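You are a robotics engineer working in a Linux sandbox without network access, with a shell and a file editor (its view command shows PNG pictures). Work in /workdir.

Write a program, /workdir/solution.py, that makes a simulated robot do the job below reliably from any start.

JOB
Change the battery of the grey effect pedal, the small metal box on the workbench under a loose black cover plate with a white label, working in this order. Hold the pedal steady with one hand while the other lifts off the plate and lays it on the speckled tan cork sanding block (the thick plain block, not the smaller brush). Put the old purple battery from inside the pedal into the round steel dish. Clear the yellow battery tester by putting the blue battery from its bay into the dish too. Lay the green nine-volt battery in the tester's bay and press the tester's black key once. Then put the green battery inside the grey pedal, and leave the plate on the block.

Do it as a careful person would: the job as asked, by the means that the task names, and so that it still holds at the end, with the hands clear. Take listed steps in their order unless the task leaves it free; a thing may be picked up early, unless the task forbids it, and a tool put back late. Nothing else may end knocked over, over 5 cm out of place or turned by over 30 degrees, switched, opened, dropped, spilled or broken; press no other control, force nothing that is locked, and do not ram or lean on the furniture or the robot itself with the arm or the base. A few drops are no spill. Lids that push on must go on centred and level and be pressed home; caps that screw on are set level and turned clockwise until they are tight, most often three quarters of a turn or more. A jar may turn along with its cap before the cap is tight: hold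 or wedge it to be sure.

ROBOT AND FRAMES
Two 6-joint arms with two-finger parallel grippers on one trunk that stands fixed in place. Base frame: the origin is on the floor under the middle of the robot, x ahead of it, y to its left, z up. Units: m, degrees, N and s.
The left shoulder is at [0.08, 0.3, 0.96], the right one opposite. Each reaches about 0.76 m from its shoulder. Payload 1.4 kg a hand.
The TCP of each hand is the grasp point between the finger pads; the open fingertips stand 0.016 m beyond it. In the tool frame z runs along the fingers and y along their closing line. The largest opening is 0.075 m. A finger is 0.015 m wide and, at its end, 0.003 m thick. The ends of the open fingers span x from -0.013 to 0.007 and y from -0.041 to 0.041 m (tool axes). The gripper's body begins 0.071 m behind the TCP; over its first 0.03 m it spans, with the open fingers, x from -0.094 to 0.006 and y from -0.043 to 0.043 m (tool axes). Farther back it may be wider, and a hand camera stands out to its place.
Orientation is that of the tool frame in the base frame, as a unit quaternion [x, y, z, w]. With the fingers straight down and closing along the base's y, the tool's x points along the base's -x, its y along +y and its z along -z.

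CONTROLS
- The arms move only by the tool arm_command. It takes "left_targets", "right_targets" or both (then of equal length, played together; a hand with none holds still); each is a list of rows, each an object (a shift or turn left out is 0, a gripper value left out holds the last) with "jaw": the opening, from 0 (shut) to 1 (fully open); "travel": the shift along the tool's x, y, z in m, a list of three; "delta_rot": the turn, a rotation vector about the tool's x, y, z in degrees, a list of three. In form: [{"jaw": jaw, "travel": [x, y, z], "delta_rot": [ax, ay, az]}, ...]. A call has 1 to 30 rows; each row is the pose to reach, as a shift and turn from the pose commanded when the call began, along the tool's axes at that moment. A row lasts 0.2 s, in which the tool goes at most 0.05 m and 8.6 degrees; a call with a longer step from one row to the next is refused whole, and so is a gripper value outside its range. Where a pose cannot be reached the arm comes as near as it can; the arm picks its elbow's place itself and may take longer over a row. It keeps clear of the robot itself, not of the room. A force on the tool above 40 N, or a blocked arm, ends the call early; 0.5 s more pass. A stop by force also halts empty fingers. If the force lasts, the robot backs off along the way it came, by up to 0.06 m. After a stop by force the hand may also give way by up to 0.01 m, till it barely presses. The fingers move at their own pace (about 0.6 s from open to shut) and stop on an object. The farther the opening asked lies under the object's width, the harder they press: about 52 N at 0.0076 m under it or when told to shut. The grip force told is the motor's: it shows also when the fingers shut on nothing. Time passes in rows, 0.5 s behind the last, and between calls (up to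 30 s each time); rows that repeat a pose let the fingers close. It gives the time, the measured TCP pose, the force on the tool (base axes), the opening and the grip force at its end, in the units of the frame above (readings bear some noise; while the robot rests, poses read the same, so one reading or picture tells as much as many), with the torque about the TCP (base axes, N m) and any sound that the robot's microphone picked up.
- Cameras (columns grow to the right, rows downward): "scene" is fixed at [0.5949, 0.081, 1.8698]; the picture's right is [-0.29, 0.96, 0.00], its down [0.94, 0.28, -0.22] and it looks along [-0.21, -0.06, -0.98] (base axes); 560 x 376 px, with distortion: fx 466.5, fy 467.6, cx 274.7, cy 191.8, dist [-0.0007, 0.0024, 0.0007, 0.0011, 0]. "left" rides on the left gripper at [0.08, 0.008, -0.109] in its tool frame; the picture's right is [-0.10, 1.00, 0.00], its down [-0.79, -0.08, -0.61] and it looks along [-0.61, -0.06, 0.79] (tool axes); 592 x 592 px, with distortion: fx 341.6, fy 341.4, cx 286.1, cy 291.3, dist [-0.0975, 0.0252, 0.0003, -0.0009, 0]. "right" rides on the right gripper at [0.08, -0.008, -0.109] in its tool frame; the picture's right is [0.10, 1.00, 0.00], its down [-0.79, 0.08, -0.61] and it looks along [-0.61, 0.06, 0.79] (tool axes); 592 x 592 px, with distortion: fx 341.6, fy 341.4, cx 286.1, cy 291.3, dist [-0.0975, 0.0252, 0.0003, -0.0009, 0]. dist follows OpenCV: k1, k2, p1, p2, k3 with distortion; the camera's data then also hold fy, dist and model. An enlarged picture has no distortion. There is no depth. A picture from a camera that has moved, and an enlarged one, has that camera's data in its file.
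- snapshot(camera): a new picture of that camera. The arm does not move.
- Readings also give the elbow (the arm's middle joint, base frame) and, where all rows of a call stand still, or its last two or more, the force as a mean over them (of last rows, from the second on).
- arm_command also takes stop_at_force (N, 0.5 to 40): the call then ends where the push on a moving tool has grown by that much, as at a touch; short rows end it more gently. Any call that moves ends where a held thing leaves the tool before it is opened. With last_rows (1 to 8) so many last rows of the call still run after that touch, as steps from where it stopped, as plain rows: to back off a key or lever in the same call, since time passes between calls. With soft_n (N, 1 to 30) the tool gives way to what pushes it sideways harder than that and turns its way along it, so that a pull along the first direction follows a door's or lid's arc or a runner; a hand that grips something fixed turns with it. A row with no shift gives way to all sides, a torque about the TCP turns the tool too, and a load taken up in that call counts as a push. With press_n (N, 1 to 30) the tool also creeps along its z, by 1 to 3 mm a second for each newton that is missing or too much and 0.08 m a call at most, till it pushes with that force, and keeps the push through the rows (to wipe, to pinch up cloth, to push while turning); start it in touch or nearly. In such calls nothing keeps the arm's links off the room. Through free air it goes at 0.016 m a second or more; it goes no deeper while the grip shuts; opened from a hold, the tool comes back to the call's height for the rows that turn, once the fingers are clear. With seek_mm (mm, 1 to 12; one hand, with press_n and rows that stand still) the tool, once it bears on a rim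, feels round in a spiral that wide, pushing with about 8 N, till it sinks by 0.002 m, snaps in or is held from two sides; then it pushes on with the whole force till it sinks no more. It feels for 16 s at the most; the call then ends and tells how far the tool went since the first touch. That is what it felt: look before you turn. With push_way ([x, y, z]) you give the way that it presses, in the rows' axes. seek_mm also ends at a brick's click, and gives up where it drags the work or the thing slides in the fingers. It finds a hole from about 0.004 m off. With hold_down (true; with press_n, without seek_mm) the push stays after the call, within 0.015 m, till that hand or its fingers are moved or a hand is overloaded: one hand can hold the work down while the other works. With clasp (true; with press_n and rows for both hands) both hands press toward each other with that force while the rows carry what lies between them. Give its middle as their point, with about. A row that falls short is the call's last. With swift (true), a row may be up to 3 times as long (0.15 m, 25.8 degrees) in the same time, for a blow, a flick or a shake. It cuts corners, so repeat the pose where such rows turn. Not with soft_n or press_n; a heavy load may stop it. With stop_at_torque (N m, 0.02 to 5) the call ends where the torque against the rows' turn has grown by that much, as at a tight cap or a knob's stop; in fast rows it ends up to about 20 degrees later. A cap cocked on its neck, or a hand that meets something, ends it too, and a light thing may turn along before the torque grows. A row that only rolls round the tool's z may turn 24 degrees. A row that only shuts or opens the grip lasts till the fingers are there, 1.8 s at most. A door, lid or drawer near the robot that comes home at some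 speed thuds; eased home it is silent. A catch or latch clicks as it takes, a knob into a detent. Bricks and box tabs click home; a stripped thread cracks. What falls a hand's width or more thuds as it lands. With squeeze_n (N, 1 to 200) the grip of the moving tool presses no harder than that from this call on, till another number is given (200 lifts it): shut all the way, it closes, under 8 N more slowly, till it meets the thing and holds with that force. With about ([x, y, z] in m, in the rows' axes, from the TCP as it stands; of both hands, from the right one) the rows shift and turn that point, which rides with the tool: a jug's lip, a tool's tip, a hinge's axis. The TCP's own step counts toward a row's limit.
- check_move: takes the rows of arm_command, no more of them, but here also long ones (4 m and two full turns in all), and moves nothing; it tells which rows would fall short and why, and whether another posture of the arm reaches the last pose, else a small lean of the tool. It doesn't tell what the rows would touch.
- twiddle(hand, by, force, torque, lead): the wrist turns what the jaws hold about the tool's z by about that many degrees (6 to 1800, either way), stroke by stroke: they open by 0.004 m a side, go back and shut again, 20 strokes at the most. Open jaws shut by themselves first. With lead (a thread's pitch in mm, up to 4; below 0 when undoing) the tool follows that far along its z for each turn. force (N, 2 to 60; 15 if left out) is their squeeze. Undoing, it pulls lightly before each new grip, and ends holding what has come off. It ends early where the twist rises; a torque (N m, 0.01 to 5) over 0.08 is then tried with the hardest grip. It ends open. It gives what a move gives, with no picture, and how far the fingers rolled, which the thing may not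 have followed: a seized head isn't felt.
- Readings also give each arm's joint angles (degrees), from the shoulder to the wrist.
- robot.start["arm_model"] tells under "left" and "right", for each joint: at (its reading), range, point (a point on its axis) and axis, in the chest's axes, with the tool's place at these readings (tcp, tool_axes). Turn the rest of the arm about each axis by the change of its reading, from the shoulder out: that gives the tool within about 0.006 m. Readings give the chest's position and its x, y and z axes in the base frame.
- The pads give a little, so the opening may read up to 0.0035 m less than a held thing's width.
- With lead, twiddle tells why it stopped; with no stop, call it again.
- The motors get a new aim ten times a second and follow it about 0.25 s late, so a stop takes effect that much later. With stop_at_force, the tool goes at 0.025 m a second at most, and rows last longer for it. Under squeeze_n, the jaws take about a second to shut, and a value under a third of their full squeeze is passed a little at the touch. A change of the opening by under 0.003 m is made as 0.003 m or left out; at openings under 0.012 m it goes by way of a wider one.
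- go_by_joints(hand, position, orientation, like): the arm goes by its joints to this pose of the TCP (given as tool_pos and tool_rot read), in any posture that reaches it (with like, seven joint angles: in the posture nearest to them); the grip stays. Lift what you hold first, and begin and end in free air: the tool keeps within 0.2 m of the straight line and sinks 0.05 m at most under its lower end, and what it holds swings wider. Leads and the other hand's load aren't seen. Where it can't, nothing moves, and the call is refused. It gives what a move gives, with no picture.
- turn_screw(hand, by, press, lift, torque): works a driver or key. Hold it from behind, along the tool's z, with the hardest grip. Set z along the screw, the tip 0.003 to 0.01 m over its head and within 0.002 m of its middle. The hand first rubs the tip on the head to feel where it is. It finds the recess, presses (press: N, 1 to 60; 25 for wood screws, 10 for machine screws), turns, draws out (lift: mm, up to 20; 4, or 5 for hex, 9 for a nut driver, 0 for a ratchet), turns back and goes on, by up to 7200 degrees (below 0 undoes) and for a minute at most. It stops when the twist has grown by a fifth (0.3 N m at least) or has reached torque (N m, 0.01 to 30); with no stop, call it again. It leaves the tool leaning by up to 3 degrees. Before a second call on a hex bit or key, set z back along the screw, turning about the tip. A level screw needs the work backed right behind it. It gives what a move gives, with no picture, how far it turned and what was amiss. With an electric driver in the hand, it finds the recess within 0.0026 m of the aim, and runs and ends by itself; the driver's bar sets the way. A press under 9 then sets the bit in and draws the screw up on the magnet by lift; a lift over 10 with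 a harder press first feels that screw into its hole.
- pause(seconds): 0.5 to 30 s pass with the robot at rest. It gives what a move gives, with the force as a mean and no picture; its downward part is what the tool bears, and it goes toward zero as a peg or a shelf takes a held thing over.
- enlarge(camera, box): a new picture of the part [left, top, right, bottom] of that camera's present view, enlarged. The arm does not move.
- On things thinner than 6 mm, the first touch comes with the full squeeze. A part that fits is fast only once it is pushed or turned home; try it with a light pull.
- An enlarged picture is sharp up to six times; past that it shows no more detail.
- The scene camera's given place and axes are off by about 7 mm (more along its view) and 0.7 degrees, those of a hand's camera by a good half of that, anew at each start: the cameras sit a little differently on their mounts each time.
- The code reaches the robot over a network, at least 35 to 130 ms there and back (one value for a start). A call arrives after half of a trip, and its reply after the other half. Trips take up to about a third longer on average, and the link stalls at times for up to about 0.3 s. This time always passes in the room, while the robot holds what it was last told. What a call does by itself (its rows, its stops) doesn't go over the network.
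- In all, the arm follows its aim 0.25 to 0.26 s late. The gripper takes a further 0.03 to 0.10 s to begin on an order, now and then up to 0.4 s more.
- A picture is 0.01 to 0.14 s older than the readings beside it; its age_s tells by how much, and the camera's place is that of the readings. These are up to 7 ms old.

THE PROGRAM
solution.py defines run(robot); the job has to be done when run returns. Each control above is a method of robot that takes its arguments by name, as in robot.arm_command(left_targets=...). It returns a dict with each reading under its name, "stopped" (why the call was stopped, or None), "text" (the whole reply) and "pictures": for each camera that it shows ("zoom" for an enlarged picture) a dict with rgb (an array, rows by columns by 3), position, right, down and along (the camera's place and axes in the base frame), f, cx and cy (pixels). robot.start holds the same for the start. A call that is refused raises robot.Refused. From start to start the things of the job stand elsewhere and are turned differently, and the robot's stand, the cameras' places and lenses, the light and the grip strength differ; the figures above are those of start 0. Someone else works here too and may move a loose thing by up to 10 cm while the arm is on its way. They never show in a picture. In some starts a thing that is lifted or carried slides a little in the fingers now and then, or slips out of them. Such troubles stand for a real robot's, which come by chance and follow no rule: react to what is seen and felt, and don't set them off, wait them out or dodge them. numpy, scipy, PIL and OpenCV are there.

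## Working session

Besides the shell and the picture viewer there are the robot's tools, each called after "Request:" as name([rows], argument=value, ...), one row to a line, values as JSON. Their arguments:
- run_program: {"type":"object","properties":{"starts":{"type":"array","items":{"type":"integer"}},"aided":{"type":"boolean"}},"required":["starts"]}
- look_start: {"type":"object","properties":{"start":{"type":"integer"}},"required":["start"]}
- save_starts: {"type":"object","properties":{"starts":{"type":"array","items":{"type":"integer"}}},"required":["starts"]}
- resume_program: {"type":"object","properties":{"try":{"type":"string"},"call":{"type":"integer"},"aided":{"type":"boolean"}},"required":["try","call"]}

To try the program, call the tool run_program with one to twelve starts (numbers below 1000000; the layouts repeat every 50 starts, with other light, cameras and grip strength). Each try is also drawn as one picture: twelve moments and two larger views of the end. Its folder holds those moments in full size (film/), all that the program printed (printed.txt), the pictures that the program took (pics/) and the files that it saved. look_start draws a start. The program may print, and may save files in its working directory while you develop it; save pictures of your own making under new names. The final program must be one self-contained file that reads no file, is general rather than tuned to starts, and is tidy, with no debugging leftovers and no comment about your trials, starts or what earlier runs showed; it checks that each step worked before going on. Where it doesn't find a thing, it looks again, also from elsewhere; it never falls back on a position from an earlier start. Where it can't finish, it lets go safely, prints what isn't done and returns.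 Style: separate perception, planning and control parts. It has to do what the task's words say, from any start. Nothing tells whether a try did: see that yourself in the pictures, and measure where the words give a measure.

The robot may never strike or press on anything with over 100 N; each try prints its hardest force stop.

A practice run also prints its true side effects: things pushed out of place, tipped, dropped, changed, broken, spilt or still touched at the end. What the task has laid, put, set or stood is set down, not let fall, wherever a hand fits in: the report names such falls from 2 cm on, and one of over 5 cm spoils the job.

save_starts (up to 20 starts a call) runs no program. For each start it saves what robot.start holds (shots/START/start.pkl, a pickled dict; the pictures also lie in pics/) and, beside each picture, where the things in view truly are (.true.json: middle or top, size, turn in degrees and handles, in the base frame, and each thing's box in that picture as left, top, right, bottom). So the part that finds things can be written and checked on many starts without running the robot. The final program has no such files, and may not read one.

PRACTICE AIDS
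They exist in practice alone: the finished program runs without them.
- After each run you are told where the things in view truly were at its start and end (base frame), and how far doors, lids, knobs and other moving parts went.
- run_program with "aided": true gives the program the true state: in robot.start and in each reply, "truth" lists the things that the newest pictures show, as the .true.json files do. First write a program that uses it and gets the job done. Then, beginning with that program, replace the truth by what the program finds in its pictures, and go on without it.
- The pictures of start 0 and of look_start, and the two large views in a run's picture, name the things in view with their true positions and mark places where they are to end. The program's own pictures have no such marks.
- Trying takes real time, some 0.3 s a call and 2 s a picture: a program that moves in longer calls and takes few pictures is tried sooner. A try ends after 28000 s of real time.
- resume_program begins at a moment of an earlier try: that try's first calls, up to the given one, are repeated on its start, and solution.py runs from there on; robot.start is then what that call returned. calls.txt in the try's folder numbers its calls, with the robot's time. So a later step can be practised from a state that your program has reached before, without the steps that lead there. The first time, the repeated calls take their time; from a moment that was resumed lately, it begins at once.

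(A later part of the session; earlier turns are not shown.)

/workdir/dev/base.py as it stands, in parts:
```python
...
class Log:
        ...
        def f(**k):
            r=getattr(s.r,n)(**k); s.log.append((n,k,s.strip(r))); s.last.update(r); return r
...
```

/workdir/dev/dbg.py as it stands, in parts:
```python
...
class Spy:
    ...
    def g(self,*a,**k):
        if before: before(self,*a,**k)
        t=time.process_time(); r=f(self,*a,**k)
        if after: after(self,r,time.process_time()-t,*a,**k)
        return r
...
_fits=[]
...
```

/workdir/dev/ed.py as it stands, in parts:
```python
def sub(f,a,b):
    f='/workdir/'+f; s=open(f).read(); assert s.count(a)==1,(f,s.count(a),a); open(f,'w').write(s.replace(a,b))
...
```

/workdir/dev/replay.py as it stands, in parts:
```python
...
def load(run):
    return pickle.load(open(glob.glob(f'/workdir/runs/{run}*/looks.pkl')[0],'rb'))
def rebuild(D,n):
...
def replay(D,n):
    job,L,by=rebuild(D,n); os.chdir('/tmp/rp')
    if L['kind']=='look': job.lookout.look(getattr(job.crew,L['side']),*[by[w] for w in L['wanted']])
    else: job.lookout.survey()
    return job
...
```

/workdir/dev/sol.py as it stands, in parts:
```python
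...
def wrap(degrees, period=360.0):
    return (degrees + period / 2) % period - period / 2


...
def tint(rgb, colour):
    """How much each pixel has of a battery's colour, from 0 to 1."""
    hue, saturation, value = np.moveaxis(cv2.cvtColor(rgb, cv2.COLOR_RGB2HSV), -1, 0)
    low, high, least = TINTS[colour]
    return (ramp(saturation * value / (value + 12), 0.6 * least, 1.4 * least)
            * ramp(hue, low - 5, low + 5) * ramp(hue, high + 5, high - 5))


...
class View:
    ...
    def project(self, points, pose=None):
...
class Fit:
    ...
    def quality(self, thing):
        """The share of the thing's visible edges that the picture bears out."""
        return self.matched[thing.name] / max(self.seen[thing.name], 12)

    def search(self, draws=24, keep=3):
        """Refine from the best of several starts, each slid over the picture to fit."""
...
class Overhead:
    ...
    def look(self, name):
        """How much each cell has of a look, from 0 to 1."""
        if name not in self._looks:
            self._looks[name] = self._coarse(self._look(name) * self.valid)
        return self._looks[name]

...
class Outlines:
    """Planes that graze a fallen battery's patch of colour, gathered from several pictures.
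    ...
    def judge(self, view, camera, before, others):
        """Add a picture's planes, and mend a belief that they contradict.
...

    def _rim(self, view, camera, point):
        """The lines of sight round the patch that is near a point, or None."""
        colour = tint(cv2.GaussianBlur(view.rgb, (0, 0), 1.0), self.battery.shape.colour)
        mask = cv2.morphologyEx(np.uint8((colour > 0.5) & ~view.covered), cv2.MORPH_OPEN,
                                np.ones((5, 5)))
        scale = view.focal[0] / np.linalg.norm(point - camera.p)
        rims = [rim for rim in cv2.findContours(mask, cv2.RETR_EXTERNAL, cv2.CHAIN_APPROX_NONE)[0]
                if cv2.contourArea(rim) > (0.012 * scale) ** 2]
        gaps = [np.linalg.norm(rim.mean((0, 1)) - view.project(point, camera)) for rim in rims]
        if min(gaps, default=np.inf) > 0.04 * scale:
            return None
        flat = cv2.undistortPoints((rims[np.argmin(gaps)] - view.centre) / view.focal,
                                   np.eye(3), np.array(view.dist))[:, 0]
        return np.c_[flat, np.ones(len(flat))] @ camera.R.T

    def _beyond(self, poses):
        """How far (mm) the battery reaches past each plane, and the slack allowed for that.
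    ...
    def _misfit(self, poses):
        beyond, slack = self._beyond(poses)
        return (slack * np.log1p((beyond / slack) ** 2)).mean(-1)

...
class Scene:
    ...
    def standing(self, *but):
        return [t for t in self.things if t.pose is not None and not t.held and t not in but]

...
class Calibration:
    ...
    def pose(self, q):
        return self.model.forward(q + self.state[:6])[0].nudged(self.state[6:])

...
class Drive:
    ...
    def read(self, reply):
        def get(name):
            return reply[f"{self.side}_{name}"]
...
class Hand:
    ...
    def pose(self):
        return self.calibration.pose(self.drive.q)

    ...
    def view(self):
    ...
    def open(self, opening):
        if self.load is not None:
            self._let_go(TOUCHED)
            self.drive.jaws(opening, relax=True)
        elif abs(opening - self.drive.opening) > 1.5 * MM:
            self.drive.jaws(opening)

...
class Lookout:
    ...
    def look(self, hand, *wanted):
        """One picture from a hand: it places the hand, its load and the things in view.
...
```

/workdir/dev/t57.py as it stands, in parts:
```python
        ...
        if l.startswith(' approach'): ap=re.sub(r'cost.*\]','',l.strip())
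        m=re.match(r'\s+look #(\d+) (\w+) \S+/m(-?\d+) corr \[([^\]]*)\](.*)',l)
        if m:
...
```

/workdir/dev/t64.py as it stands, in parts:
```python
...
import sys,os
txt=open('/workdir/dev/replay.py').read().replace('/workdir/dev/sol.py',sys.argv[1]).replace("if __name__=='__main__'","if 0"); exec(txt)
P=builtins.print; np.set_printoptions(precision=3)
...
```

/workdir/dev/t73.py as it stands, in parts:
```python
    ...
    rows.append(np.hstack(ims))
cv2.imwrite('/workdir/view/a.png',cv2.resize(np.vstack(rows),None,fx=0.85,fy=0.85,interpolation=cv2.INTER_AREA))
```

```bash
cd /workdir; cat dev/t79.py; sed -n 1,60p dev/replay.py; grep -n "TINTS" -A12 src/30_vision.py | head -70; grep -n "def tint" -A14 src/*.py
```

```text
"""Chained replay of looks with outlines."""
import sys,os; sys.path.insert(0,'/workdir/dev')
from replay import *
P=builtins.print
D=load(sys.argv[1]); a,b=int(sys.argv[2]),int(sys.argv[3]); name='green battery'; carry=None; os.chdir('/tmp/rp'); planes=None
for L in D['looks']:
    if a<=L.get('n',-1)<=b and L['kind']=='look':
        job,L,by=rebuild(D,L['n']); t=by[name]; t.fell=True
        if carry: t.pose,t.doubt,t.trust=carry; t.outlines=Outlines(t); t.outlines.planes=planes
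        seen=job.lookout.look(getattr(job.crew,L['side']),t)
        if not carry: t.outlines=Outlines(t); t.outlines.judge(*job.lookout.last,t.pose,job.scene.standing(t))
        carry=t.pose,t.doubt,t.trust; planes=t.outlines.planes; tr=L['truth'].get(name)
        P('>>',L['n'],t in seen,'err',(t.pose.p-tr['centre']-(job.scene.pedal.pose.p-L['truth']['pedal']['centre']))*1e3,tr['tilt'])
"""Offline replay of one look: replay(run, n) rebuilds the state and calls Lookout.look again."""
import sys,os; sys.path.insert(0,'/workdir/dev')
src=open('/workdir/dev/sol.py').read()+open('/workdir/dev/dbg.py').read().replace("open('trace.txt','w')","open(os.devnull,'w') if os.environ.get('QUIET') else __import__('sys').stdout")
exec(src)
import glob
os.makedirs('/tmp/rp',exist_ok=True)
class Fake:
    Refused=RuntimeError
    def __init__(s,start,L): s.start=start; s.L=L; s.truth=L['truth']; s.picn=L['n']; s.pic=dict(L['pic']); s.pic['rgb']=cv2.imdecode(L['pic']['rgb'],1)[:,:,::-1].copy()
    def snapshot(s,camera): return {'pictures':{camera:s.pic}}
def load(run):
    return pickle.load(open(glob.glob(f'/workdir/runs/{run}*/looks.pkl')[0],'rb'))
def rebuild(D,n):
    L=next(l for l in D['looks'] if l.get('n')==n); start=dict(D['start'])
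    start['pictures']=pickle.load(open('/workdir/shots/0/start.pkl','rb'))['pictures']
    job=Job(Fake(start,L)); P=lambda p:None if p is None else Pose(*p)
    by={t.name:t for t in job.scene.things}
    for name,p,d,h in L['things']: by[name].pose,by[name].doubt,by[name].held=P(p),d,h
    for l in D['looks']:
        for nm,_,_,h in l['things']: by[nm].handled|=h and l.get('n',1e9)<n
    for name,v in L.get('trust',{}).items(): by[name].trust=v
    for h in job.crew.hands:
        s=L['hands'][h.side]; h.drive.q,h.drive.opening=s['q'],s['opening']; c=h.calibration; c.state,c.cov,c.last=s['state'].copy(),s['cov'].copy(),s['last']
        LL=[l for l in D['looks'] if 'n' in l]
        for a,b in zip(LL,LL[1:]):
            if a['n']<n and a['side']==h.side:
                c2=Calibration(h.drive.model); c2.state=b['hands'][h.side]['state']; q=a['hands'][h.side]['q']; c.map_shifts.append(c2.pose(q).p-h.drive.model.forward(q)[0].p)
        h.mount,h.gains,h.load,h.grip,h.firm_grip=P(s['mount']),s['gains'],by.get(s['load']),P(s['grip']),P(s['firm'])
    job.lookout.gains=L['gains']; job.crew.park=lambda *a:None
    return job,L,by
def replay(D,n):
    job,L,by=rebuild(D,n); os.chdir('/tmp/rp')
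    if L['kind']=='look': job.lookout.look(getattr(job.crew,L['side']),*[by[w] for w in L['wanted']])
    else: job.lookout.survey()
    return job
if __name__=='__main__':
    D=load(sys.argv[1])
    for n in (map(int,sys.argv[2:]) if sys.argv[2:] else [l['n'] for l in D['looks'] if 'n' in l]): replay(D,n)
src/20_shapes.py:54:def tint(rgb, colour):
src/20_shapes.py-55-    """How much each pixel has of a battery's colour, from 0 to 1."""
src/20_shapes.py-56-    hue, saturation, value = np.moveaxis(cv2.cvtColor(rgb, cv2.COLOR_RGB2HSV), -1, 0)
src/20_shapes.py-57-    low, high, least = TINTS[colour]
src/20_shapes.py-58-    return (ramp(saturation * value / (value + 12), 0.6 * least, 1.4 * least)
src/20_shapes.py-59-            * ramp(hue, low - 5, low + 5) * ramp(hue, high + 5, high - 5))
src/20_shapes.py-60-
src/20_shapes.py-61-
src/20_shapes.py-62-# The floor of the tester's bay, the top of its key, and the floor of the pedal's compartment.
src/20_shapes.py-63-BAY, KEY, COMPARTMENT = np.array([(-27, -18, 1), (35, -18.2, 18), (29, 0, -8)]) * MM
src/20_shapes.py-64-
src/20_shapes.py-65-
src/20_shapes.py-66-def within(xs, ys):
src/20_shapes.py-67-    return lambda x, y: (x >= xs[0]) & (x <= xs[1]) & (y >= ys[0]) & (y <= ys[1])
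src/20_shapes.py-68-
```

```bash
cd /workdir; for d in runs/03[789]_start*; do n=$(grep -c OVERRULED $d/trace.txt); m=$(grep -c "outlines " $d/trace.txt); [ $m -gt 0 ] && echo -n "$(basename $d):$n/$m "; done; echo; tail -25 dev/dbg.py | cut -c1-260
```

```text
037_start127:2/23 037_start128:1/12 037_start132:1/18 037_start137:2/11 037_start150:1/20 037_start151:2/3 037_start152:0/13 037_start153:1/2 037_start154:0/22 037_start155:0/12 037_start156:0/12 037_start157:4/17 038_start139:0/6 038_start160:0/8 039_start132:1/8 039_start150:1/11 039_start153:1/8 039_start169:0/13 039_start170:6/24 039_start171:0/14 039_start172:13/43 039_start173:0/12 039_start174:1/8 039_start175:0/15 039_start176:10/34 039_start177:1/17 
def _prelook(job,hand,*w): _fits.clear(); hand.before=hand.pose; _save(job,'look',hand,w)
def _look(job,seen,t,hand,*w):
    note(f'  look #{job.robot.picn} {hand.side} {t:.1f}s/m{hand.calibration.spare(hand.pose):.0f} corr',hand.before.twist_to(hand.pose)*np.r_[[1e3]*3,[57.3]*3],_things(job,seen)); _draw(job,hand.side); _keep(job)
    if hand.load is not None: G=hand.grip.inverse(); note('     grip',G.p*1e3,'SLID' if hand.grip is hand.firm_grip else '',_ypr(hand.pose),'load tilt',np.degrees(np.arcsin(hand.load.pose.R[2,:2])))
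_wrap(Lookout,'look',_prelook,_look)
_wrap(Lookout,'survey',lambda j:(_fits.clear(),j.crew.park(*j.crew.idle()),_save(j,'survey',None,())),lambda j,seen,t:(note(f'  survey #{j.robot.picn} {t:.1f}s',_things(j,seen)),_draw(j,'scene'),_keep(j)))
_wrap(Hand,'calibrate_mount',lambda h:_fits.clear(),lambda h,r,t:note('  mount',h.side,r,h.mount.p*1e3,_fits[-1].quality(_fits[-1].things[0])))
_wrap(Hand,'steer',lambda h,g,tol:note('  steer miss',h.miss(g)*[1e3,1e3,1e3,1],'angle %.1f'%h.pose.gap(g)[1]))
_wrap(Hand,'lower',None,lambda h,r,t,p,*a,**k:note('  lowered; off by',(h.pose.p-p)*1e3,a,k))
_wrap(Job,'approach',lambda j,m,*a,**k:note(' approach',_mv(m)))
_wrap(Planner,'next_carry',None,lambda j,r,t,*a:note(f' plan {t:.1f}s',r and (_mv(r[0]),'->',r[1].anchor.name,getattr(r[1],'places',[''])[0])))
_wrap(Job,'move',lambda j,t,*a,**k:note('MOVE',t.name))
_wrap(Lookout,'inspect',lambda j,t,*a,**k:note('INSPECT',t.name))
def print(*a): builtins.print(*a); note('PRINT',*a)
def main(spy): Job(spy).run()
def run(robot):
    t=time.time(); spy=Spy(robot)
    try: main(spy)
    except Exception: note(traceback.format_exc()); builtins.print(traceback.format_exc()[-500:])
    pickle.dump(dict(start={k:v for k,v in robot.start.items() if k!='pictures'},looks=_looks),open('looks.pkl','wb'))
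    note('TRUTH',*[f"{k[:3]} {np.array(v['centre'])*1e3} yaw {v.get('yaw')} tilt {v.get('tilt')};" for k,v in spy.truth.items()])
    builtins.print('real time %.0f'%(time.time()-t))
_wrap(Job,'slide_in',lambda j,m,w:note('  slide in',w*1e3))
def _prej(o,*a): o.was=o.battery.pose
_wrap(Outlines,'judge',_prej,lambda o,r,t,*a:note('   outlines',r,len(o.planes)//24,'%.1fs'%t,r and 'misfit %.2f -> %.2f'%(o._misfit(o.was),o._misfit(o.battery.pose)),'OVERRULED'*(o.was is not o.battery.pose),'tilt %.0f'%math.degrees(math.acos(min(1,abs(o.batt
```

```bash
cd /workdir; sed -n 25,60p src/20_shapes.py; cat > dev/t81.py <<'EOF'
"""Draw the colour patch used by Outlines for given looks: t81.py run n [run n ...]"""
import sys,os; os.environ['QUIET']='1'; sys.path.insert(0,'/workdir/dev')
from replay import *
P=builtins.print; tiles=[]
for run,n in zip(sys.argv[1::2],sys.argv[2::2]):
    D=load(run); job,L,by=rebuild(D,int(n)); g=by['green battery']; g.fell=True; os.chdir('/tmp/rp')
    job.lookout.look(getattr(job.crew,L['side']),g); view,cam=job.lookout.last
    c=view.project(g.pose.p,cam).astype(int); x0,y0=np.clip(c-70,0,592-140)
    rgb=cv2.GaussianBlur(view.rgb,(0,0),1.0); t=tint(rgb,'green'); hsv=cv2.cvtColor(rgb,cv2.COLOR_RGB2HSV)
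    crop=lambda im:cv2.resize(im[y0:y0+140,x0:x0+140],None,fx=3,fy=3,interpolation=cv2.INTER_NEAREST)
    a=crop(np.uint8(np.clip(view.rgb[:,:,::-1],0,255))); b=crop(np.uint8(np.dstack([t*255]*3)))
    h=crop(cv2.applyColorMap(np.uint8(np.clip(hsv[...,0]/240*255,0,255)),cv2.COLORMAP_JET))
    cv2.putText(a,f'{run} {n}',(3,14),0,.5,(0,255,255)); tiles.append(np.vstack([a,b,h]))
cv2.imwrite('/workdir/view/a.png',np.hstack(tiles))
EOF
cat src/*.py > dev/sol.py; grep -n "OVERRULED" -A1 runs/039_start176/trace.txt | cut -c1-150 | head -8;  grep -n "OVERRULED" -A1 runs/039_start170/trace.txt | cut -c1-150 | head -8; OMP_NUM_THREADS=1 timeout 300 python dev/t81.py 039_start172 135 039_start172 137 039_start172 139 039_start132 271 039_start132 273
```

```text
    rough, tan = np.min(bends, 0), ramp(CHANNELS["warm"](rgb), 0.3, 0.6)
    usual = np.median(rough[tan >= min(0.5, tan.max())])
    mask = cv2.morphologyEx(np.float32(ramp(rough / (usual + 1e-6), 1.7, 3.0) * tan),
                            cv2.MORPH_CLOSE, np.ones((7, 7)))
    mask = cv2.erode(cv2.medianBlur(mask, 5), np.ones((3, 3)))
    return cv2.GaussianBlur(mask, (0, 0), 0.8) + 0.5 * _cork(rgb)


# Picture channels, each scaled so that a clear edge is a step of about 1.
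CHANNELS = {
    "light": _light,
    "log light": lambda rgb: np.log(rgb.sum(-1) + 45),
    "cork": _cork,
    "speckle": _speckle,
    "backdrop": lambda rgb: (2 * rgb[..., 0] - rgb[..., 2]) / (0.7 * rgb.mean() + 70),
    "warm": _chroma([2.0, 0.0, -2.0]),
    "yellow": _chroma([0.0, 2.0, -2.0]),
    "green": _chroma([-1.0, 1.3, -0.3]),
    "blue": _chroma([-0.7, -0.3, 1.0]),
    "purple": _chroma([0.4, -1.8, 1.4]),
}
CHANNEL_NAMES = list(CHANNELS)

# The bench's wood (red, green, blue), and each battery's range of hue and least saturation.
WOOD = np.array([1.25, 1.0, 0.71])
TINTS = {"green": (128, 190, 0.10), "blue": (205, 237, 0.22), "purple": (243, 320, 0.15)}
BOARD_HUES = (80, 141)


def tint(rgb, colour):
    """How much each pixel has of a battery's colour, from 0 to 1."""
    hue, saturation, value = np.moveaxis(cv2.cvtColor(rgb, cv2.COLOR_RGB2HSV), -1, 0)
    low, high, least = TINTS[colour]
    return (ramp(saturation * value / (value + 12), 0.6 * least, 1.4 * least)
            * ramp(hue, low - 5, low + 5) * ramp(hue, high + 5, high - 5))

219:   outlines True 2 0.1s misfit 1.86 -> 0.77 OVERRULED tilt 52
220-  look #149 right 0.8s/m11 corr [-1.   1.9  0.3  0.2 -0.  -0. ] pla 0.89/173 e[ 2.6 -5.6  0.1]-1 | ped 0.92/213 e[ 0.2 -5.9  0. ]-1 | tes 0.92/102
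--
228:   outlines True 4 0.1s misfit 2.04 -> 0.97 OVERRULED tilt 67
229-  look #154 right 0.8s/m31 corr [-1.4  2.   0.5  0.6  0.6  0.2] ped 0.87/171 e[ 0.2 -6.   0. ]-0 | tes 0.89/118 e[-1.6 -4.8  0. ]-0 | dis 0.86/136
--
239:   outlines True 2 0.1s misfit 1.89 -> 0.73 OVERRULED tilt 52
240-  look #160 right 1.0s/m12 corr [-0.7  1.  -0.2  0.1  0.1  0.1] pla 0.80/58 e[ 1.8 -5.5  0.1]-1 | ped 0.94/213 e[-0.2 -5.8  0. ]-0 | tes 0.92/100 
205:   outlines True 2 0.1s misfit 3.65 -> 2.77 OVERRULED tilt 15
206-  look #138 right 1.1s/m14 corr [-0.6 -0.4 -0.9 -0.3 -0.2 -0.2] ped 0.90/200 e[-9.2 -5.3  0. ]0 | tes 0.94/159 e[-6.8 -3.1 -0. ]1 | gre 0.97/39 e[
--
208:   outlines True 3 0.1s misfit 3.77 -> 2.78 OVERRULED tilt 49
209-  look #140 right 3.1s/m13 corr [ 0.8 -1.1  1.2  0.1  0.1 -0.1] ped 0.95/172 e[-9.6 -5.   0. ]0 | tes 0.90/191 e[-6.9 -2.8 -0. ]0 | gre 0.90/43 e[
--
225:   outlines True 2 0.1s misfit 3.51 -> 2.58 OVERRULED tilt 11
226-  look #149 right 0.6s/m14 corr [-1.4  1.5 -1.3 -0.3 -0.3  0. ] ped 0.94/205 e[-8.8 -5.6  0. ]0 | tes 0.92/156 e[-6.4 -3.4  0. ]1 | gre 0.95/49 e[
```

View /workdir/view/a.png

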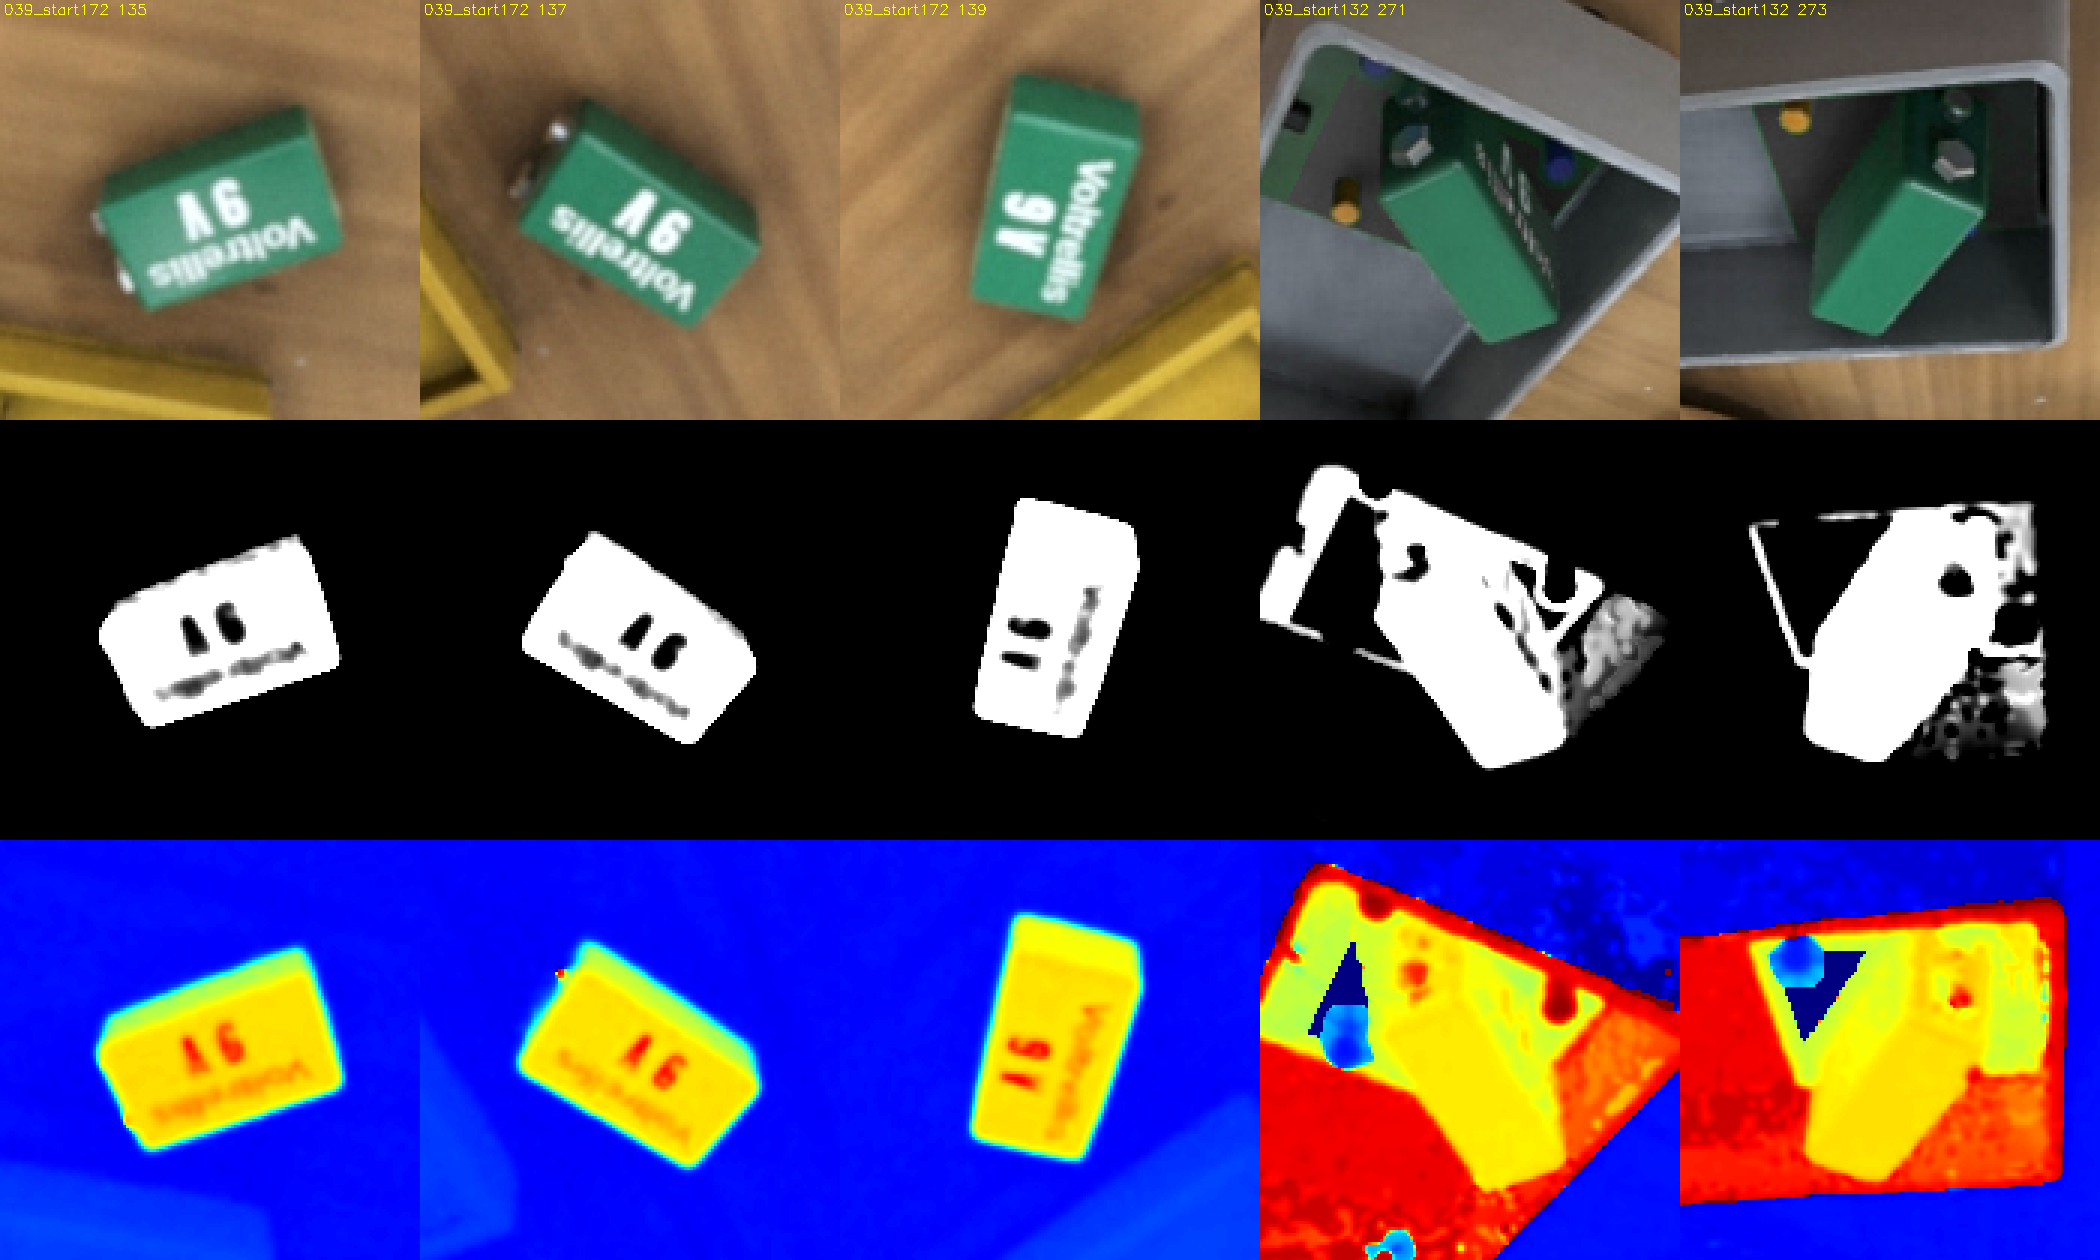

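```bash
cd /workdir; cat > dev/t82.py <<'EOF'
"""Signed distance of the tracked pose past each outline plane, for single looks"""
import sys,os; os.environ['QUIET']='1'; sys.path.insert(0,'/workdir/dev')
from replay import *
P=builtins.print
for run,n in zip(sys.argv[1::2],sys.argv[2::2]):
    D=load(run); job,L,by=rebuild(D,int(n)); g=by['green battery']; g.fell=True; os.chdir('/tmp/rp')
    job.lookout.look(getattr(job.crew,L['side']),g); view,cam=job.lookout.last
    o=Outlines(g); o.judge(view,cam,g.pose,job.scene.standing(g))
    P(run,n,'dist %.3f'%np.linalg.norm(g.pose.p-cam.p),'tilt',L['truth']['green battery']['tilt'],'misfit %.2f'%o._misfit(g.pose),'\n',o._beyond(g.pose)[0],o.planes[:,4].astype(int))
EOF
OMP_NUM_THREADS=1 timeout 300 python dev/t82.py 039_start172 135 039_start172 146 039_start172 157; grep -n "outlines True 1" -B1 runs/03[789]*/trace.txt | grep -oE "start[0-9]+|look #[0-9]+|gre [0-9.]+/[0-9]+|blu [0-9.]+/[0-9]+|misfit [0-9.]+|tilt [0-9]+" | tr '\n' ' ' | sed 's/tilt \([0-9]*\) /tilt \1\n/g' | awk '{print}' | sed -E 's/ start[0-9]+ misfit/ misfit/' | column -c 200
```

```text
039_start172 135 dist 0.229 tilt 0 misfit 1.60 
 [2.4 2.2 2.  1.8 0.9 0.7 1.2 1.3 2.8 3.7 3.2 2.6 3.4 3.4 3.2 3.  2.1 1.1 1.5 1.6 1.6 1.6 1.5 1.5] [1 1 1 1 1 1 1 1 1 1 1 1 1 1 1 1 1 1 1 1 1 1 1 1]
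039_start172 146 dist 0.229 tilt 0 misfit 1.59 
 [2.3 2.1 1.9 1.7 0.8 0.5 1.2 1.2 2.6 2.9 2.7 2.8 3.5 3.5 3.3 3.  2.4 1.3 1.5 1.6 1.8 1.9 1.5 1.4] [1 1 1 1 1 1 1 1 1 1 1 1 1 1 1 1 1 1 1 1 1 1 1 1]
039_start172 157 dist 0.229 tilt 0 misfit 1.61 
 [2.3 2.1 1.8 1.5 0.7 0.4 1.  1.  2.6 3.  2.7 2.7 3.7 3.7 3.5 3.1 2.5 1.7 2.1 2.  1.8 1.7 1.5 1.5] [1 1 1 1 1 1 1 1 1 1 1 1 1 1 1 1 1 1 1 1 1 1 1 1]bash: column: command not found
```

```bash
cd /workdir; cat > dev/t83.py <<'EOF'
"""Chained replay of all study episodes of fallen batteries. t83.py solfile part nparts"""
import sys,os,re; os.environ['QUIET']='1'; sys.path.insert(0,'/workdir/dev')
exec(open('/workdir/dev/replay.py').read().replace('/workdir/dev/sol.py',sys.argv[1]).split("if __name__")[0])
P=builtins.print; part,nparts=int(sys.argv[2]),int(sys.argv[3]); eps=[]
for d in sorted(glob.glob('/workdir/runs/03[789]_start*')+glob.glob('/workdir/runs/04*_start*')):
    if not os.path.exists(d+'/trace.txt'): continue
    lines=open(d+'/trace.txt').read().split('\n'); name=None; got=[]
    for i,l in enumerate(lines):
        if l.startswith('INSPECT'): name=l[8:]
        if l.startswith('PRINT') and 'slipped' in l: fresh=0
        if 'outlines True 1 ' in l or 'outlines False 0' in l:
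            ns=[int(re.search(r'look #(\d+)',x).group(1)) for x in lines[:i] if 'look #' in x][-1:]
            for x in lines[i:]:
                if x.startswith((' plan','MOVE','INSPECT','PRINT')): break
                if 'look #' in x: ns.append(int(re.search(r'look #(\d+)',x).group(1)))
            fresh+=1
            if len(ns)>1 and fresh<=2: eps.append((os.path.basename(d),name,ns[:3]))
os.chdir('/tmp/rp')
for run,name,ns in eps[part::nparts]:
    D=load(run); carry=None; out=[]
    for n in ns:
        job,L,by=rebuild(D,n); t=by[name]; t.fell=True; t.handled=True
        if carry: t.pose,t.doubt,t.trust=carry; t.outlines=Outlines(t); t.outlines.planes=planes
        else: t.trust=0.0
        _fits.clear(); seen=job.lookout.look(getattr(job.crew,L['side']),t)
        if not carry:
            if t not in seen: out.append('unseen'); break
            t.outlines=Outlines(t); t.outlines.judge(*job.lookout.last,t.pose,job.scene.standing(t))
        carry=t.pose,t.doubt,t.trust; planes=t.outlines.planes; tr=L['truth'].get(name)
        q=[f.quality(t) for f in _fits if t.name in f.matched and len(f.things)>1][-1:] or [0]
        tilt=math.degrees(math.acos(min(1,abs(t.pose.R[2,2])))); tt=min(tr['tilt'],180-tr['tilt'])
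        err=(t.pose.p-tr['centre']-(job.scene.pedal.pose.p-L['truth']['pedal']['centre']))*1e3
        out.append('q%.2f m%.2f t%2.0f'%(q[0],t.outlines._misfit(t.pose) if len(planes) else -1,tilt))
    bad=abs(tilt-tt)>12 or np.linalg.norm(err)>6
    P(run,ns[0],name[:3],'true %2.0f z%.0f'%(tt,tr['centre'][2]*1e3),' | '.join(out),'err %.1f yaw %.0f'%(np.linalg.norm(err),wrap(t.pose.yaw-tr['yaw'],180)),'BAD'*int(bad),flush=True)
EOF
cp dev/sol.py /tmp/base.py; export OMP_NUM_THREADS=1; (timeout 550 python dev/t83.py /tmp/base.py 0 2 > /tmp/b0.txt 2>&1 & timeout 550 python dev/t83.py /tmp/base.py 1 2 > /tmp/b1.txt 2>&1; wait); sort /tmp/b0.txt /tmp/b1.txt | tee /tmp/base.txt
```

```text
037_start127 144 gre true  0 z888 q0.99 m1.65 t 2 | q0.98 m0.51 t50 | q0.99 m1.59 t 0 err 0.7 yaw -0 
037_start127 164 gre true 18 z910 q0.97 m0.88 t13 | q0.83 m0.61 t12 | q0.80 m0.59 t14 err 1.9 yaw 4 
037_start127 217 gre true 58 z918 q0.62 m0.52 t90 | q0.23 m0.13 t57 | q0.95 m0.20 t58 err 4.1 yaw -1 
037_start127 234 gre true  0 z904 q0.97 m0.05 t 0 | q0.81 m0.10 t 0 | q0.97 m0.09 t 0 err 3.2 yaw 0 
037_start128 136 gre true  0 z902 q0.98 m0.00 t 3 | q0.83 m0.40 t 2 | q0.98 m0.39 t 2 err 1.9 yaw -1 
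037_start128 193 gre true  0 z904 unseen err 3.2 yaw -53 
037_start132 167 gre true 90 z907 q0.89 m1.10 t16 | q0.95 m0.92 t90 | q0.99 m0.68 t90 err 3.1 yaw -1 
037_start132 210 gre true  0 z888 q0.84 m1.68 t 0 | q0.95 m0.96 t22 | q0.99 m1.75 t 0 err 2.4 yaw -0 
037_start132 293 gre true 12 z907 q0.88 m0.17 t13 | q0.88 m0.14 t13 | q0.99 m0.19 t13 err 4.5 yaw -1 
037_start137 156 gre true 20 z911 q0.91 m1.47 t15 | q0.64 m0.54 t83 | q0.74 m0.79 t84 err 1.9 yaw -4 BAD
037_start137 215 gre true 45 z922 q0.79 m0.66 t82 | q0.68 m0.77 t81 | q0.67 m0.15 t47 err 4.2 yaw 3 
037_start150 167 gre true  0 z888 q0.99 m1.60 t 0 | q0.88 m0.68 t17 | q0.98 m1.40 t 0 err 5.4 yaw 1 
037_start150 217 gre true  0 z904 q0.91 m0.36 t 3 | q0.95 m0.37 t 1 | q0.91 m0.51 t 2 err 6.7 yaw -1 BAD
037_start150 236 gre true  0 z904 q0.95 m0.21 t 2 | q0.93 m0.23 t 2 | q0.86 m0.47 t 2 err 6.0 yaw 0 BAD
037_start151 173 gre true 90 z893 q0.99 m2.04 t90 | q0.99 m0.08 t33 | q0.99 m0.20 t64 err 5.7 yaw 23 BAD
037_start152 132 gre true  0 z914 q0.97 m1.02 t 7 | q0.92 m1.23 t 4 | q0.89 m1.11 t 2 err 1.4 yaw 2 
037_start152 181 gre true  0 z904 q0.98 m0.04 t 1 | q0.82 m0.12 t 2 | q0.97 m0.10 t 2 err 1.3 yaw 0 
037_start153 182 gre true 90 z904 q0.79 m4.00 t27 | q0.74 m2.09 t86 err 475.0 yaw 50 BAD
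037_start154 195 gre true  0 z914 q0.97 m0.69 t 0 | q0.99 m0.73 t 0 | q0.98 m0.67 t 0 err 3.1 yaw -1 
037_start154 260 gre true  0 z904 q0.64 m0.06 t 0 | q0.93 m0.08 t 0 | q0.63 m0.09 t 0 err 3.8 yaw -0 
037_start154 82 pur true  0 z904 q0.97 m0.25 t 0 | q0.79 m0.16 t 0 | q0.94 m0.21 t 0 err 1.3 yaw -1 
037_start155 155 gre true 12 z907 q0.98 m0.85 t13 | q0.98 m0.89 t13 | q0.97 m0.72 t13 err 1.9 yaw 0 
037_start155 204 gre true  0 z909 q0.95 m0.10 t 2 | q0.96 m0.34 t 2 | q0.95 m0.30 t 2 err 0.6 yaw -0 
037_start156 166 gre true 21 z907 q0.96 m0.49 t15 | q0.95 m0.56 t17 | q0.95 m0.57 t18 err 1.9 yaw -1 
037_start156 230 gre true 90 z909 q0.82 m0.03 t90 | q0.92 m0.43 t78 | q0.64 m0.50 t78 err 5.0 yaw -1 BAD
037_start157 162 gre true 90 z893 q0.93 m1.60 t90 | q0.80 m0.91 t85 | q0.95 m1.76 t90 err 0.8 yaw -0 
037_start157 236 gre true 90 z914 q0.81 m1.11 t 0 | q0.86 m0.90 t10 | q0.45 m0.85 t10 err 5.6 yaw -1 BAD
037_start157 253 gre true 90 z914 q0.81 m0.71 t27 | q0.46 m0.12 t89 | q0.95 m0.31 t88 err 0.2 yaw 0 
038_start139 109 blu true  7 z910 q0.92 m1.51 t 0 | q0.96 m1.22 t 0 | q0.94 m1.02 t 5 err 1.6 yaw -1 
038_start160 113 blu true  0 z902 q0.98 m0.20 t 1 | q0.98 m0.37 t 1 | q1.00 m0.32 t 0 err 1.3 yaw 1 
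039_start132 188 gre true  0 z914 q0.93 m1.25 t 0 | q0.98 m1.07 t 0 | q0.97 m0.92 t 1 err 4.6 yaw -2 
039_start132 271 gre true 90 z914 q0.66 m0.89 t90 | q0.87 m0.52 t37 | q0.47 m0.65 t37 err 6.7 yaw 3 BAD
039_start150 185 gre true 90 z893 q0.95 m1.69 t90 | q0.97 m0.91 t79 | q0.98 m1.66 t90 err 4.3 yaw 2 
039_start150 262 gre true  0 z904 q0.91 m0.10 t 2 | q0.92 m0.11 t 1 | q0.97 m0.73 t 1 err 5.1 yaw -0 
039_start153 154 gre true  0 z888 q0.97 m1.22 t 0 | q0.98 m0.61 t24 | q0.99 m1.42 t 0 err 1.3 yaw -1 
039_start153 209 gre true  0 z904 q0.82 m0.11 t 0 | q0.85 m0.11 t 0 | q0.86 m0.08 t 0 err 1.3 yaw -0 
039_start169 158 gre true  0 z902 q0.99 m0.30 t 0 | q0.74 m0.42 t 0 | q0.98 m0.31 t 0 err 1.2 yaw 0 
039_start169 205 gre true  0 z904 q0.94 m3.13 t20 | q0.92 m1.46 t31 | q0.95 m1.29 t30 err 271.7 yaw 7 BAD
039_start170 136 gre true 22 z911 q0.91 m3.09 t 0 | q0.96 m2.78 t15 | q0.92 m2.79 t49 err 25.6 yaw -63 BAD
039_start170 147 gre true 22 z911 q0.96 m3.04 t27 | q0.94 m2.56 t27 | q0.92 m2.36 t72 err 68.0 yaw -52 BAD
039_start170 222 gre true 90 z909 q0.98 m0.10 t90 | q0.86 m0.08 t90 | q0.99 m0.08 t90 err 2.4 yaw 0 
039_start171 167 gre true  0 z902 q0.99 m0.39 t 2 | q0.72 m0.57 t 3 | q0.95 m0.56 t 2 err 3.2 yaw -2 
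039_start171 223 gre true  7 z907 q0.91 m0.13 t 0 | q0.90 m0.13 t 0 | q0.93 m0.22 t 2 err 3.7 yaw 5 
039_start172 135 gre true  0 z888 q0.95 m1.60 t 0 | q0.99 m0.70 t45 | q0.63 m1.11 t48 err 2.7 yaw -1 BAD
039_start172 146 gre true  0 z888 q1.00 m1.59 t 0 | q0.81 m0.68 t44 | q0.71 m1.06 t47 err 2.9 yaw -1 BAD
039_start172 278 gre true  0 z909 q0.84 m0.33 t11 | q0.82 m1.25 t12 | q0.85 m0.90 t11 err 5.1 yaw 1 
039_start173 157 gre true 21 z907 q0.93 m0.52 t 0 | q0.95 m0.59 t18 | q0.84 m0.53 t19 err 1.3 yaw -1 
039_start173 209 gre true  8 z908 q0.87 m0.05 t 0 | q0.86 m0.05 t 0 | q0.70 m0.23 t 2 err 5.0 yaw 2 
039_start174 144 gre true 21 z907 unseen err 1.3 yaw -17 
039_start174 226 gre true 51 z911 q0.84 m2.46 t39 | q0.53 m0.00 t63 | q0.57 m0.04 t63 err 6.0 yaw 2 
039_start175 156 gre true 19 z910 q0.80 m2.57 t20 | q0.53 m0.82 t21 | q0.46 m1.16 t21 err 14.4 yaw -1 BAD
039_start175 176 gre true 16 z908 q0.97 m0.94 t15 | q0.78 m0.85 t15 | q0.97 m0.76 t15 err 3.4 yaw 0 
039_start175 229 gre true  0 z904 q0.78 m0.04 t 0 | q0.78 m0.09 t 0 | q0.79 m0.08 t 0 err 0.5 yaw -1 
039_start176 147 gre true  0 z888 q0.98 m1.80 t 0 | q0.98 m0.75 t52 | q0.35 m1.20 t52 err 4.9 yaw -3 BAD
039_start176 158 gre true  0 z888 q0.99 m1.85 t 0 | q0.99 m0.73 t48 | q0.42 m1.13 t48 err 7.1 yaw 0 BAD
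039_start176 267 gre true 90 z914 q0.93 m0.25 t90 | q0.32 m0.78 t90 | q0.93 m0.60 t89 err 5.5 yaw -0 
039_start177 147 gre true 21 z907 q0.90 m0.57 t 0 | q0.96 m0.57 t19 | q0.94 m0.47 t20 err 1.0 yaw 2 
039_start177 206 gre true  0 z902 q0.98 m0.44 t 1 | q0.78 m0.53 t 1 | q0.94 m0.40 t 1 err 1.1 yaw 0 
039_start177 226 gre true 90 z909 q0.80 m0.90 t 0 | q0.92 m0.04 t88 | q0.99 m0.11 t89 err 1.1 yaw -0 
```

```bash
cd /workdir; cp -r src dev/src_039; python - <<'EOF'
import sys; sys.path.insert(0,'/workdir/dev')
from ed import sub
sub('src/32_search.py','''    def _rim(self, view, camera, point):
        """The lines of sight round the patch that is near a point, or None."""
        colour = tint(cv2.GaussianBlur(view.rgb, (0, 0), 1.0), self.battery.shape.colour)
        mask = cv2.morphologyEx(np.uint8((colour > 0.5) & ~view.covered), cv2.MORPH_OPEN,
                                np.ones((5, 5)))
        scale''','''    def _patches(self, view):
        """Where a picture has the battery's colour.

        A blurred edge loses its hue early, so each pixel there goes to the side it is more like.
        """
        rgb = cv2.GaussianBlur(view.rgb, (0, 0), 1.0)
        coloured = (tint(rgb, self.battery.shape.colour) > 0.5) & ~view.covered
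        core = cv2.morphologyEx(np.float32(coloured), cv2.MORPH_OPEN, np.ones((5, 5)))
        near = cv2.dilate(core, np.ones((9, 9)))

        def unlike(side):
            total, weight = (cv2.GaussianBlur(image, (0, 0), 2.5)
                             for image in (rgb * side[..., None], side))
            return np.linalg.norm(rgb - total / (weight[..., None] + 1e-9), axis=-1)

        return np.uint8(np.maximum(core, near * (unlike(core) < unlike(1 - near))))

    def _rim(self, view, camera, point):
        """The lines of sight round the patch that is near a point, or None."""
        mask = self._patches(view)
        scale''')
EOF
cat src/*.py > dev/sol.py; export OMP_NUM_THREADS=1; timeout 300 python dev/t82.py 039_start172 135 039_start176 147 037_start157 162 039_start171 167 039_start175 229 039_start170 136 039_start170 222 039_start132 271 037_start137 156
```

```text
039_start172 135 dist 0.229 tilt 0 misfit 0.60 
 [ 1.7  1.6  1.5  0.4 -1.1 -0.7 -0.   0.2  0.8  0.7  0.6  0.5  1.1  1.2  1.2  1.   0.8  0.3  0.9  1.   1.1  1.2  0.9  1.2] [1 1 1 1 1 1 1 1 1 1 1 1 1 1 1 1 1 1 1 1 1 1 1 1]
039_start176 147 dist 0.219 tilt 180 misfit 0.89 
 [ 1.4  1.3  1.1 -0.   0.6  1.   1.3  1.2  2.3  2.3  1.1  1.6  2.1  1.7  1.3  0.9  1.   0.8  1.   1.   1.   0.8  0.9  1.1] [1 1 1 1 1 1 1 1 1 1 1 1 1 1 1 1 1 1 1 1 1 1 1 1]
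037_start157 162 dist 0.218 tilt 90 misfit 0.66 
 [1.1 0.8 0.8 1.1 1.4 1.5 1.5 1.1 0.9 1.2 1.3 1.4 1.4 0.7 0.5 0.6 0.8 0.6 0.6 0.4 0.4 1.  1.  1.1] [1 1 1 1 1 1 1 1 1 1 1 1 1 1 1 1 1 1 1 1 1 1 1 1]
039_start171 167 dist 0.218 tilt 0 misfit 0.23 
 [ 0.2 -1.2  0.   0.   0.   0.  -0.2 -1.2  0.   0.   0.   0.   0.  -0.2 -0.2 -0.6 -1.1 -1.5 -0.2  0.   0.8  0.9  1.1  1. ] [1 1 0 0 0 0 1 1 0 0 0 0 0 0 0 0 0 0 0 0 1 1 1 1]
039_start175 229 dist 0.216 tilt 180 misfit 0.98 
 [-1.1 -1.6 -1.9 -2.3 -0.3 -0.2 -0.7  0.   0.   0.   0.  -0.7 -0.7 -0.9 -1.  -0.9 -0.9 -2.  -2.6 -3.4 -3.8 -3.9 -3.8 -1.9] [0 0 1 1 1 1 1 0 0 0 0 0 0 0 0 0 0 0 0 0 0 0 0 0]
039_start170 136 dist 0.235 tilt 158 misfit 3.14 
 [ -3.2  -2.9  -9.4 -15.7 -22.1 -26.9 -28.4 -21.7 -12.8  -3.    0.   -0.4  -1.3  -1.1   0.    0.    1.3   0.9   1.3   0.3   0.7   1.1   1.2  -0. ] [1 1 1 1 1 1 1 1 1 1 0 0 0 0 0 0 1 1 1 1 1 1 1 1]
039_start170 222 dist 0.235 tilt 90 misfit 0.55 
 [ 0.4 -0.2 -3.7 -3.2 -3.1 -2.6 -1.9  0.   0.   0.   0.   0.   0.  -0.7  0.1  0.3  0.5  0.4  0.1 -0.2 -1.1 -1.1 -0.4 -0. ] [1 1 0 0 0 0 0 0 0 0 0 0 0 0 1 1 1 1 1 1 1 1 1 1]
039_start132 271 dist 0.218 tilt 90 misfit 3.30 
 [ -0.8  -0.2  -0.4  -0.8  -2.9  -2.2  -1.3  -3.9  -5.8  -7.1  -7.9  -5.7  -1.8   0.   -1.6 -11.5 -20.6 -20.1 -15.1  -8.7  -2.7  -2.7  -3.4  -3.1] [0 1 1 1 1 1 1 0 0 0 0 0 0 0 0 0 0 0 0 0 0 0 0 0]
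037_start137 156 dist 0.224 tilt 20 misfit 0.87 
 [ 2.8  3.  -0.1  1.4  2.8  3.4  4.3  6.3  0.   0.   0.   0.   0.   0.   0.   0.   1.9  0.7  0.4  0.3  0.3  0.4 -0.2  1.9] [1 1 1 1 1 1 1 1 0 0 0 0 0 0 0 0 1 1 1 1 1 1 1 1]
```

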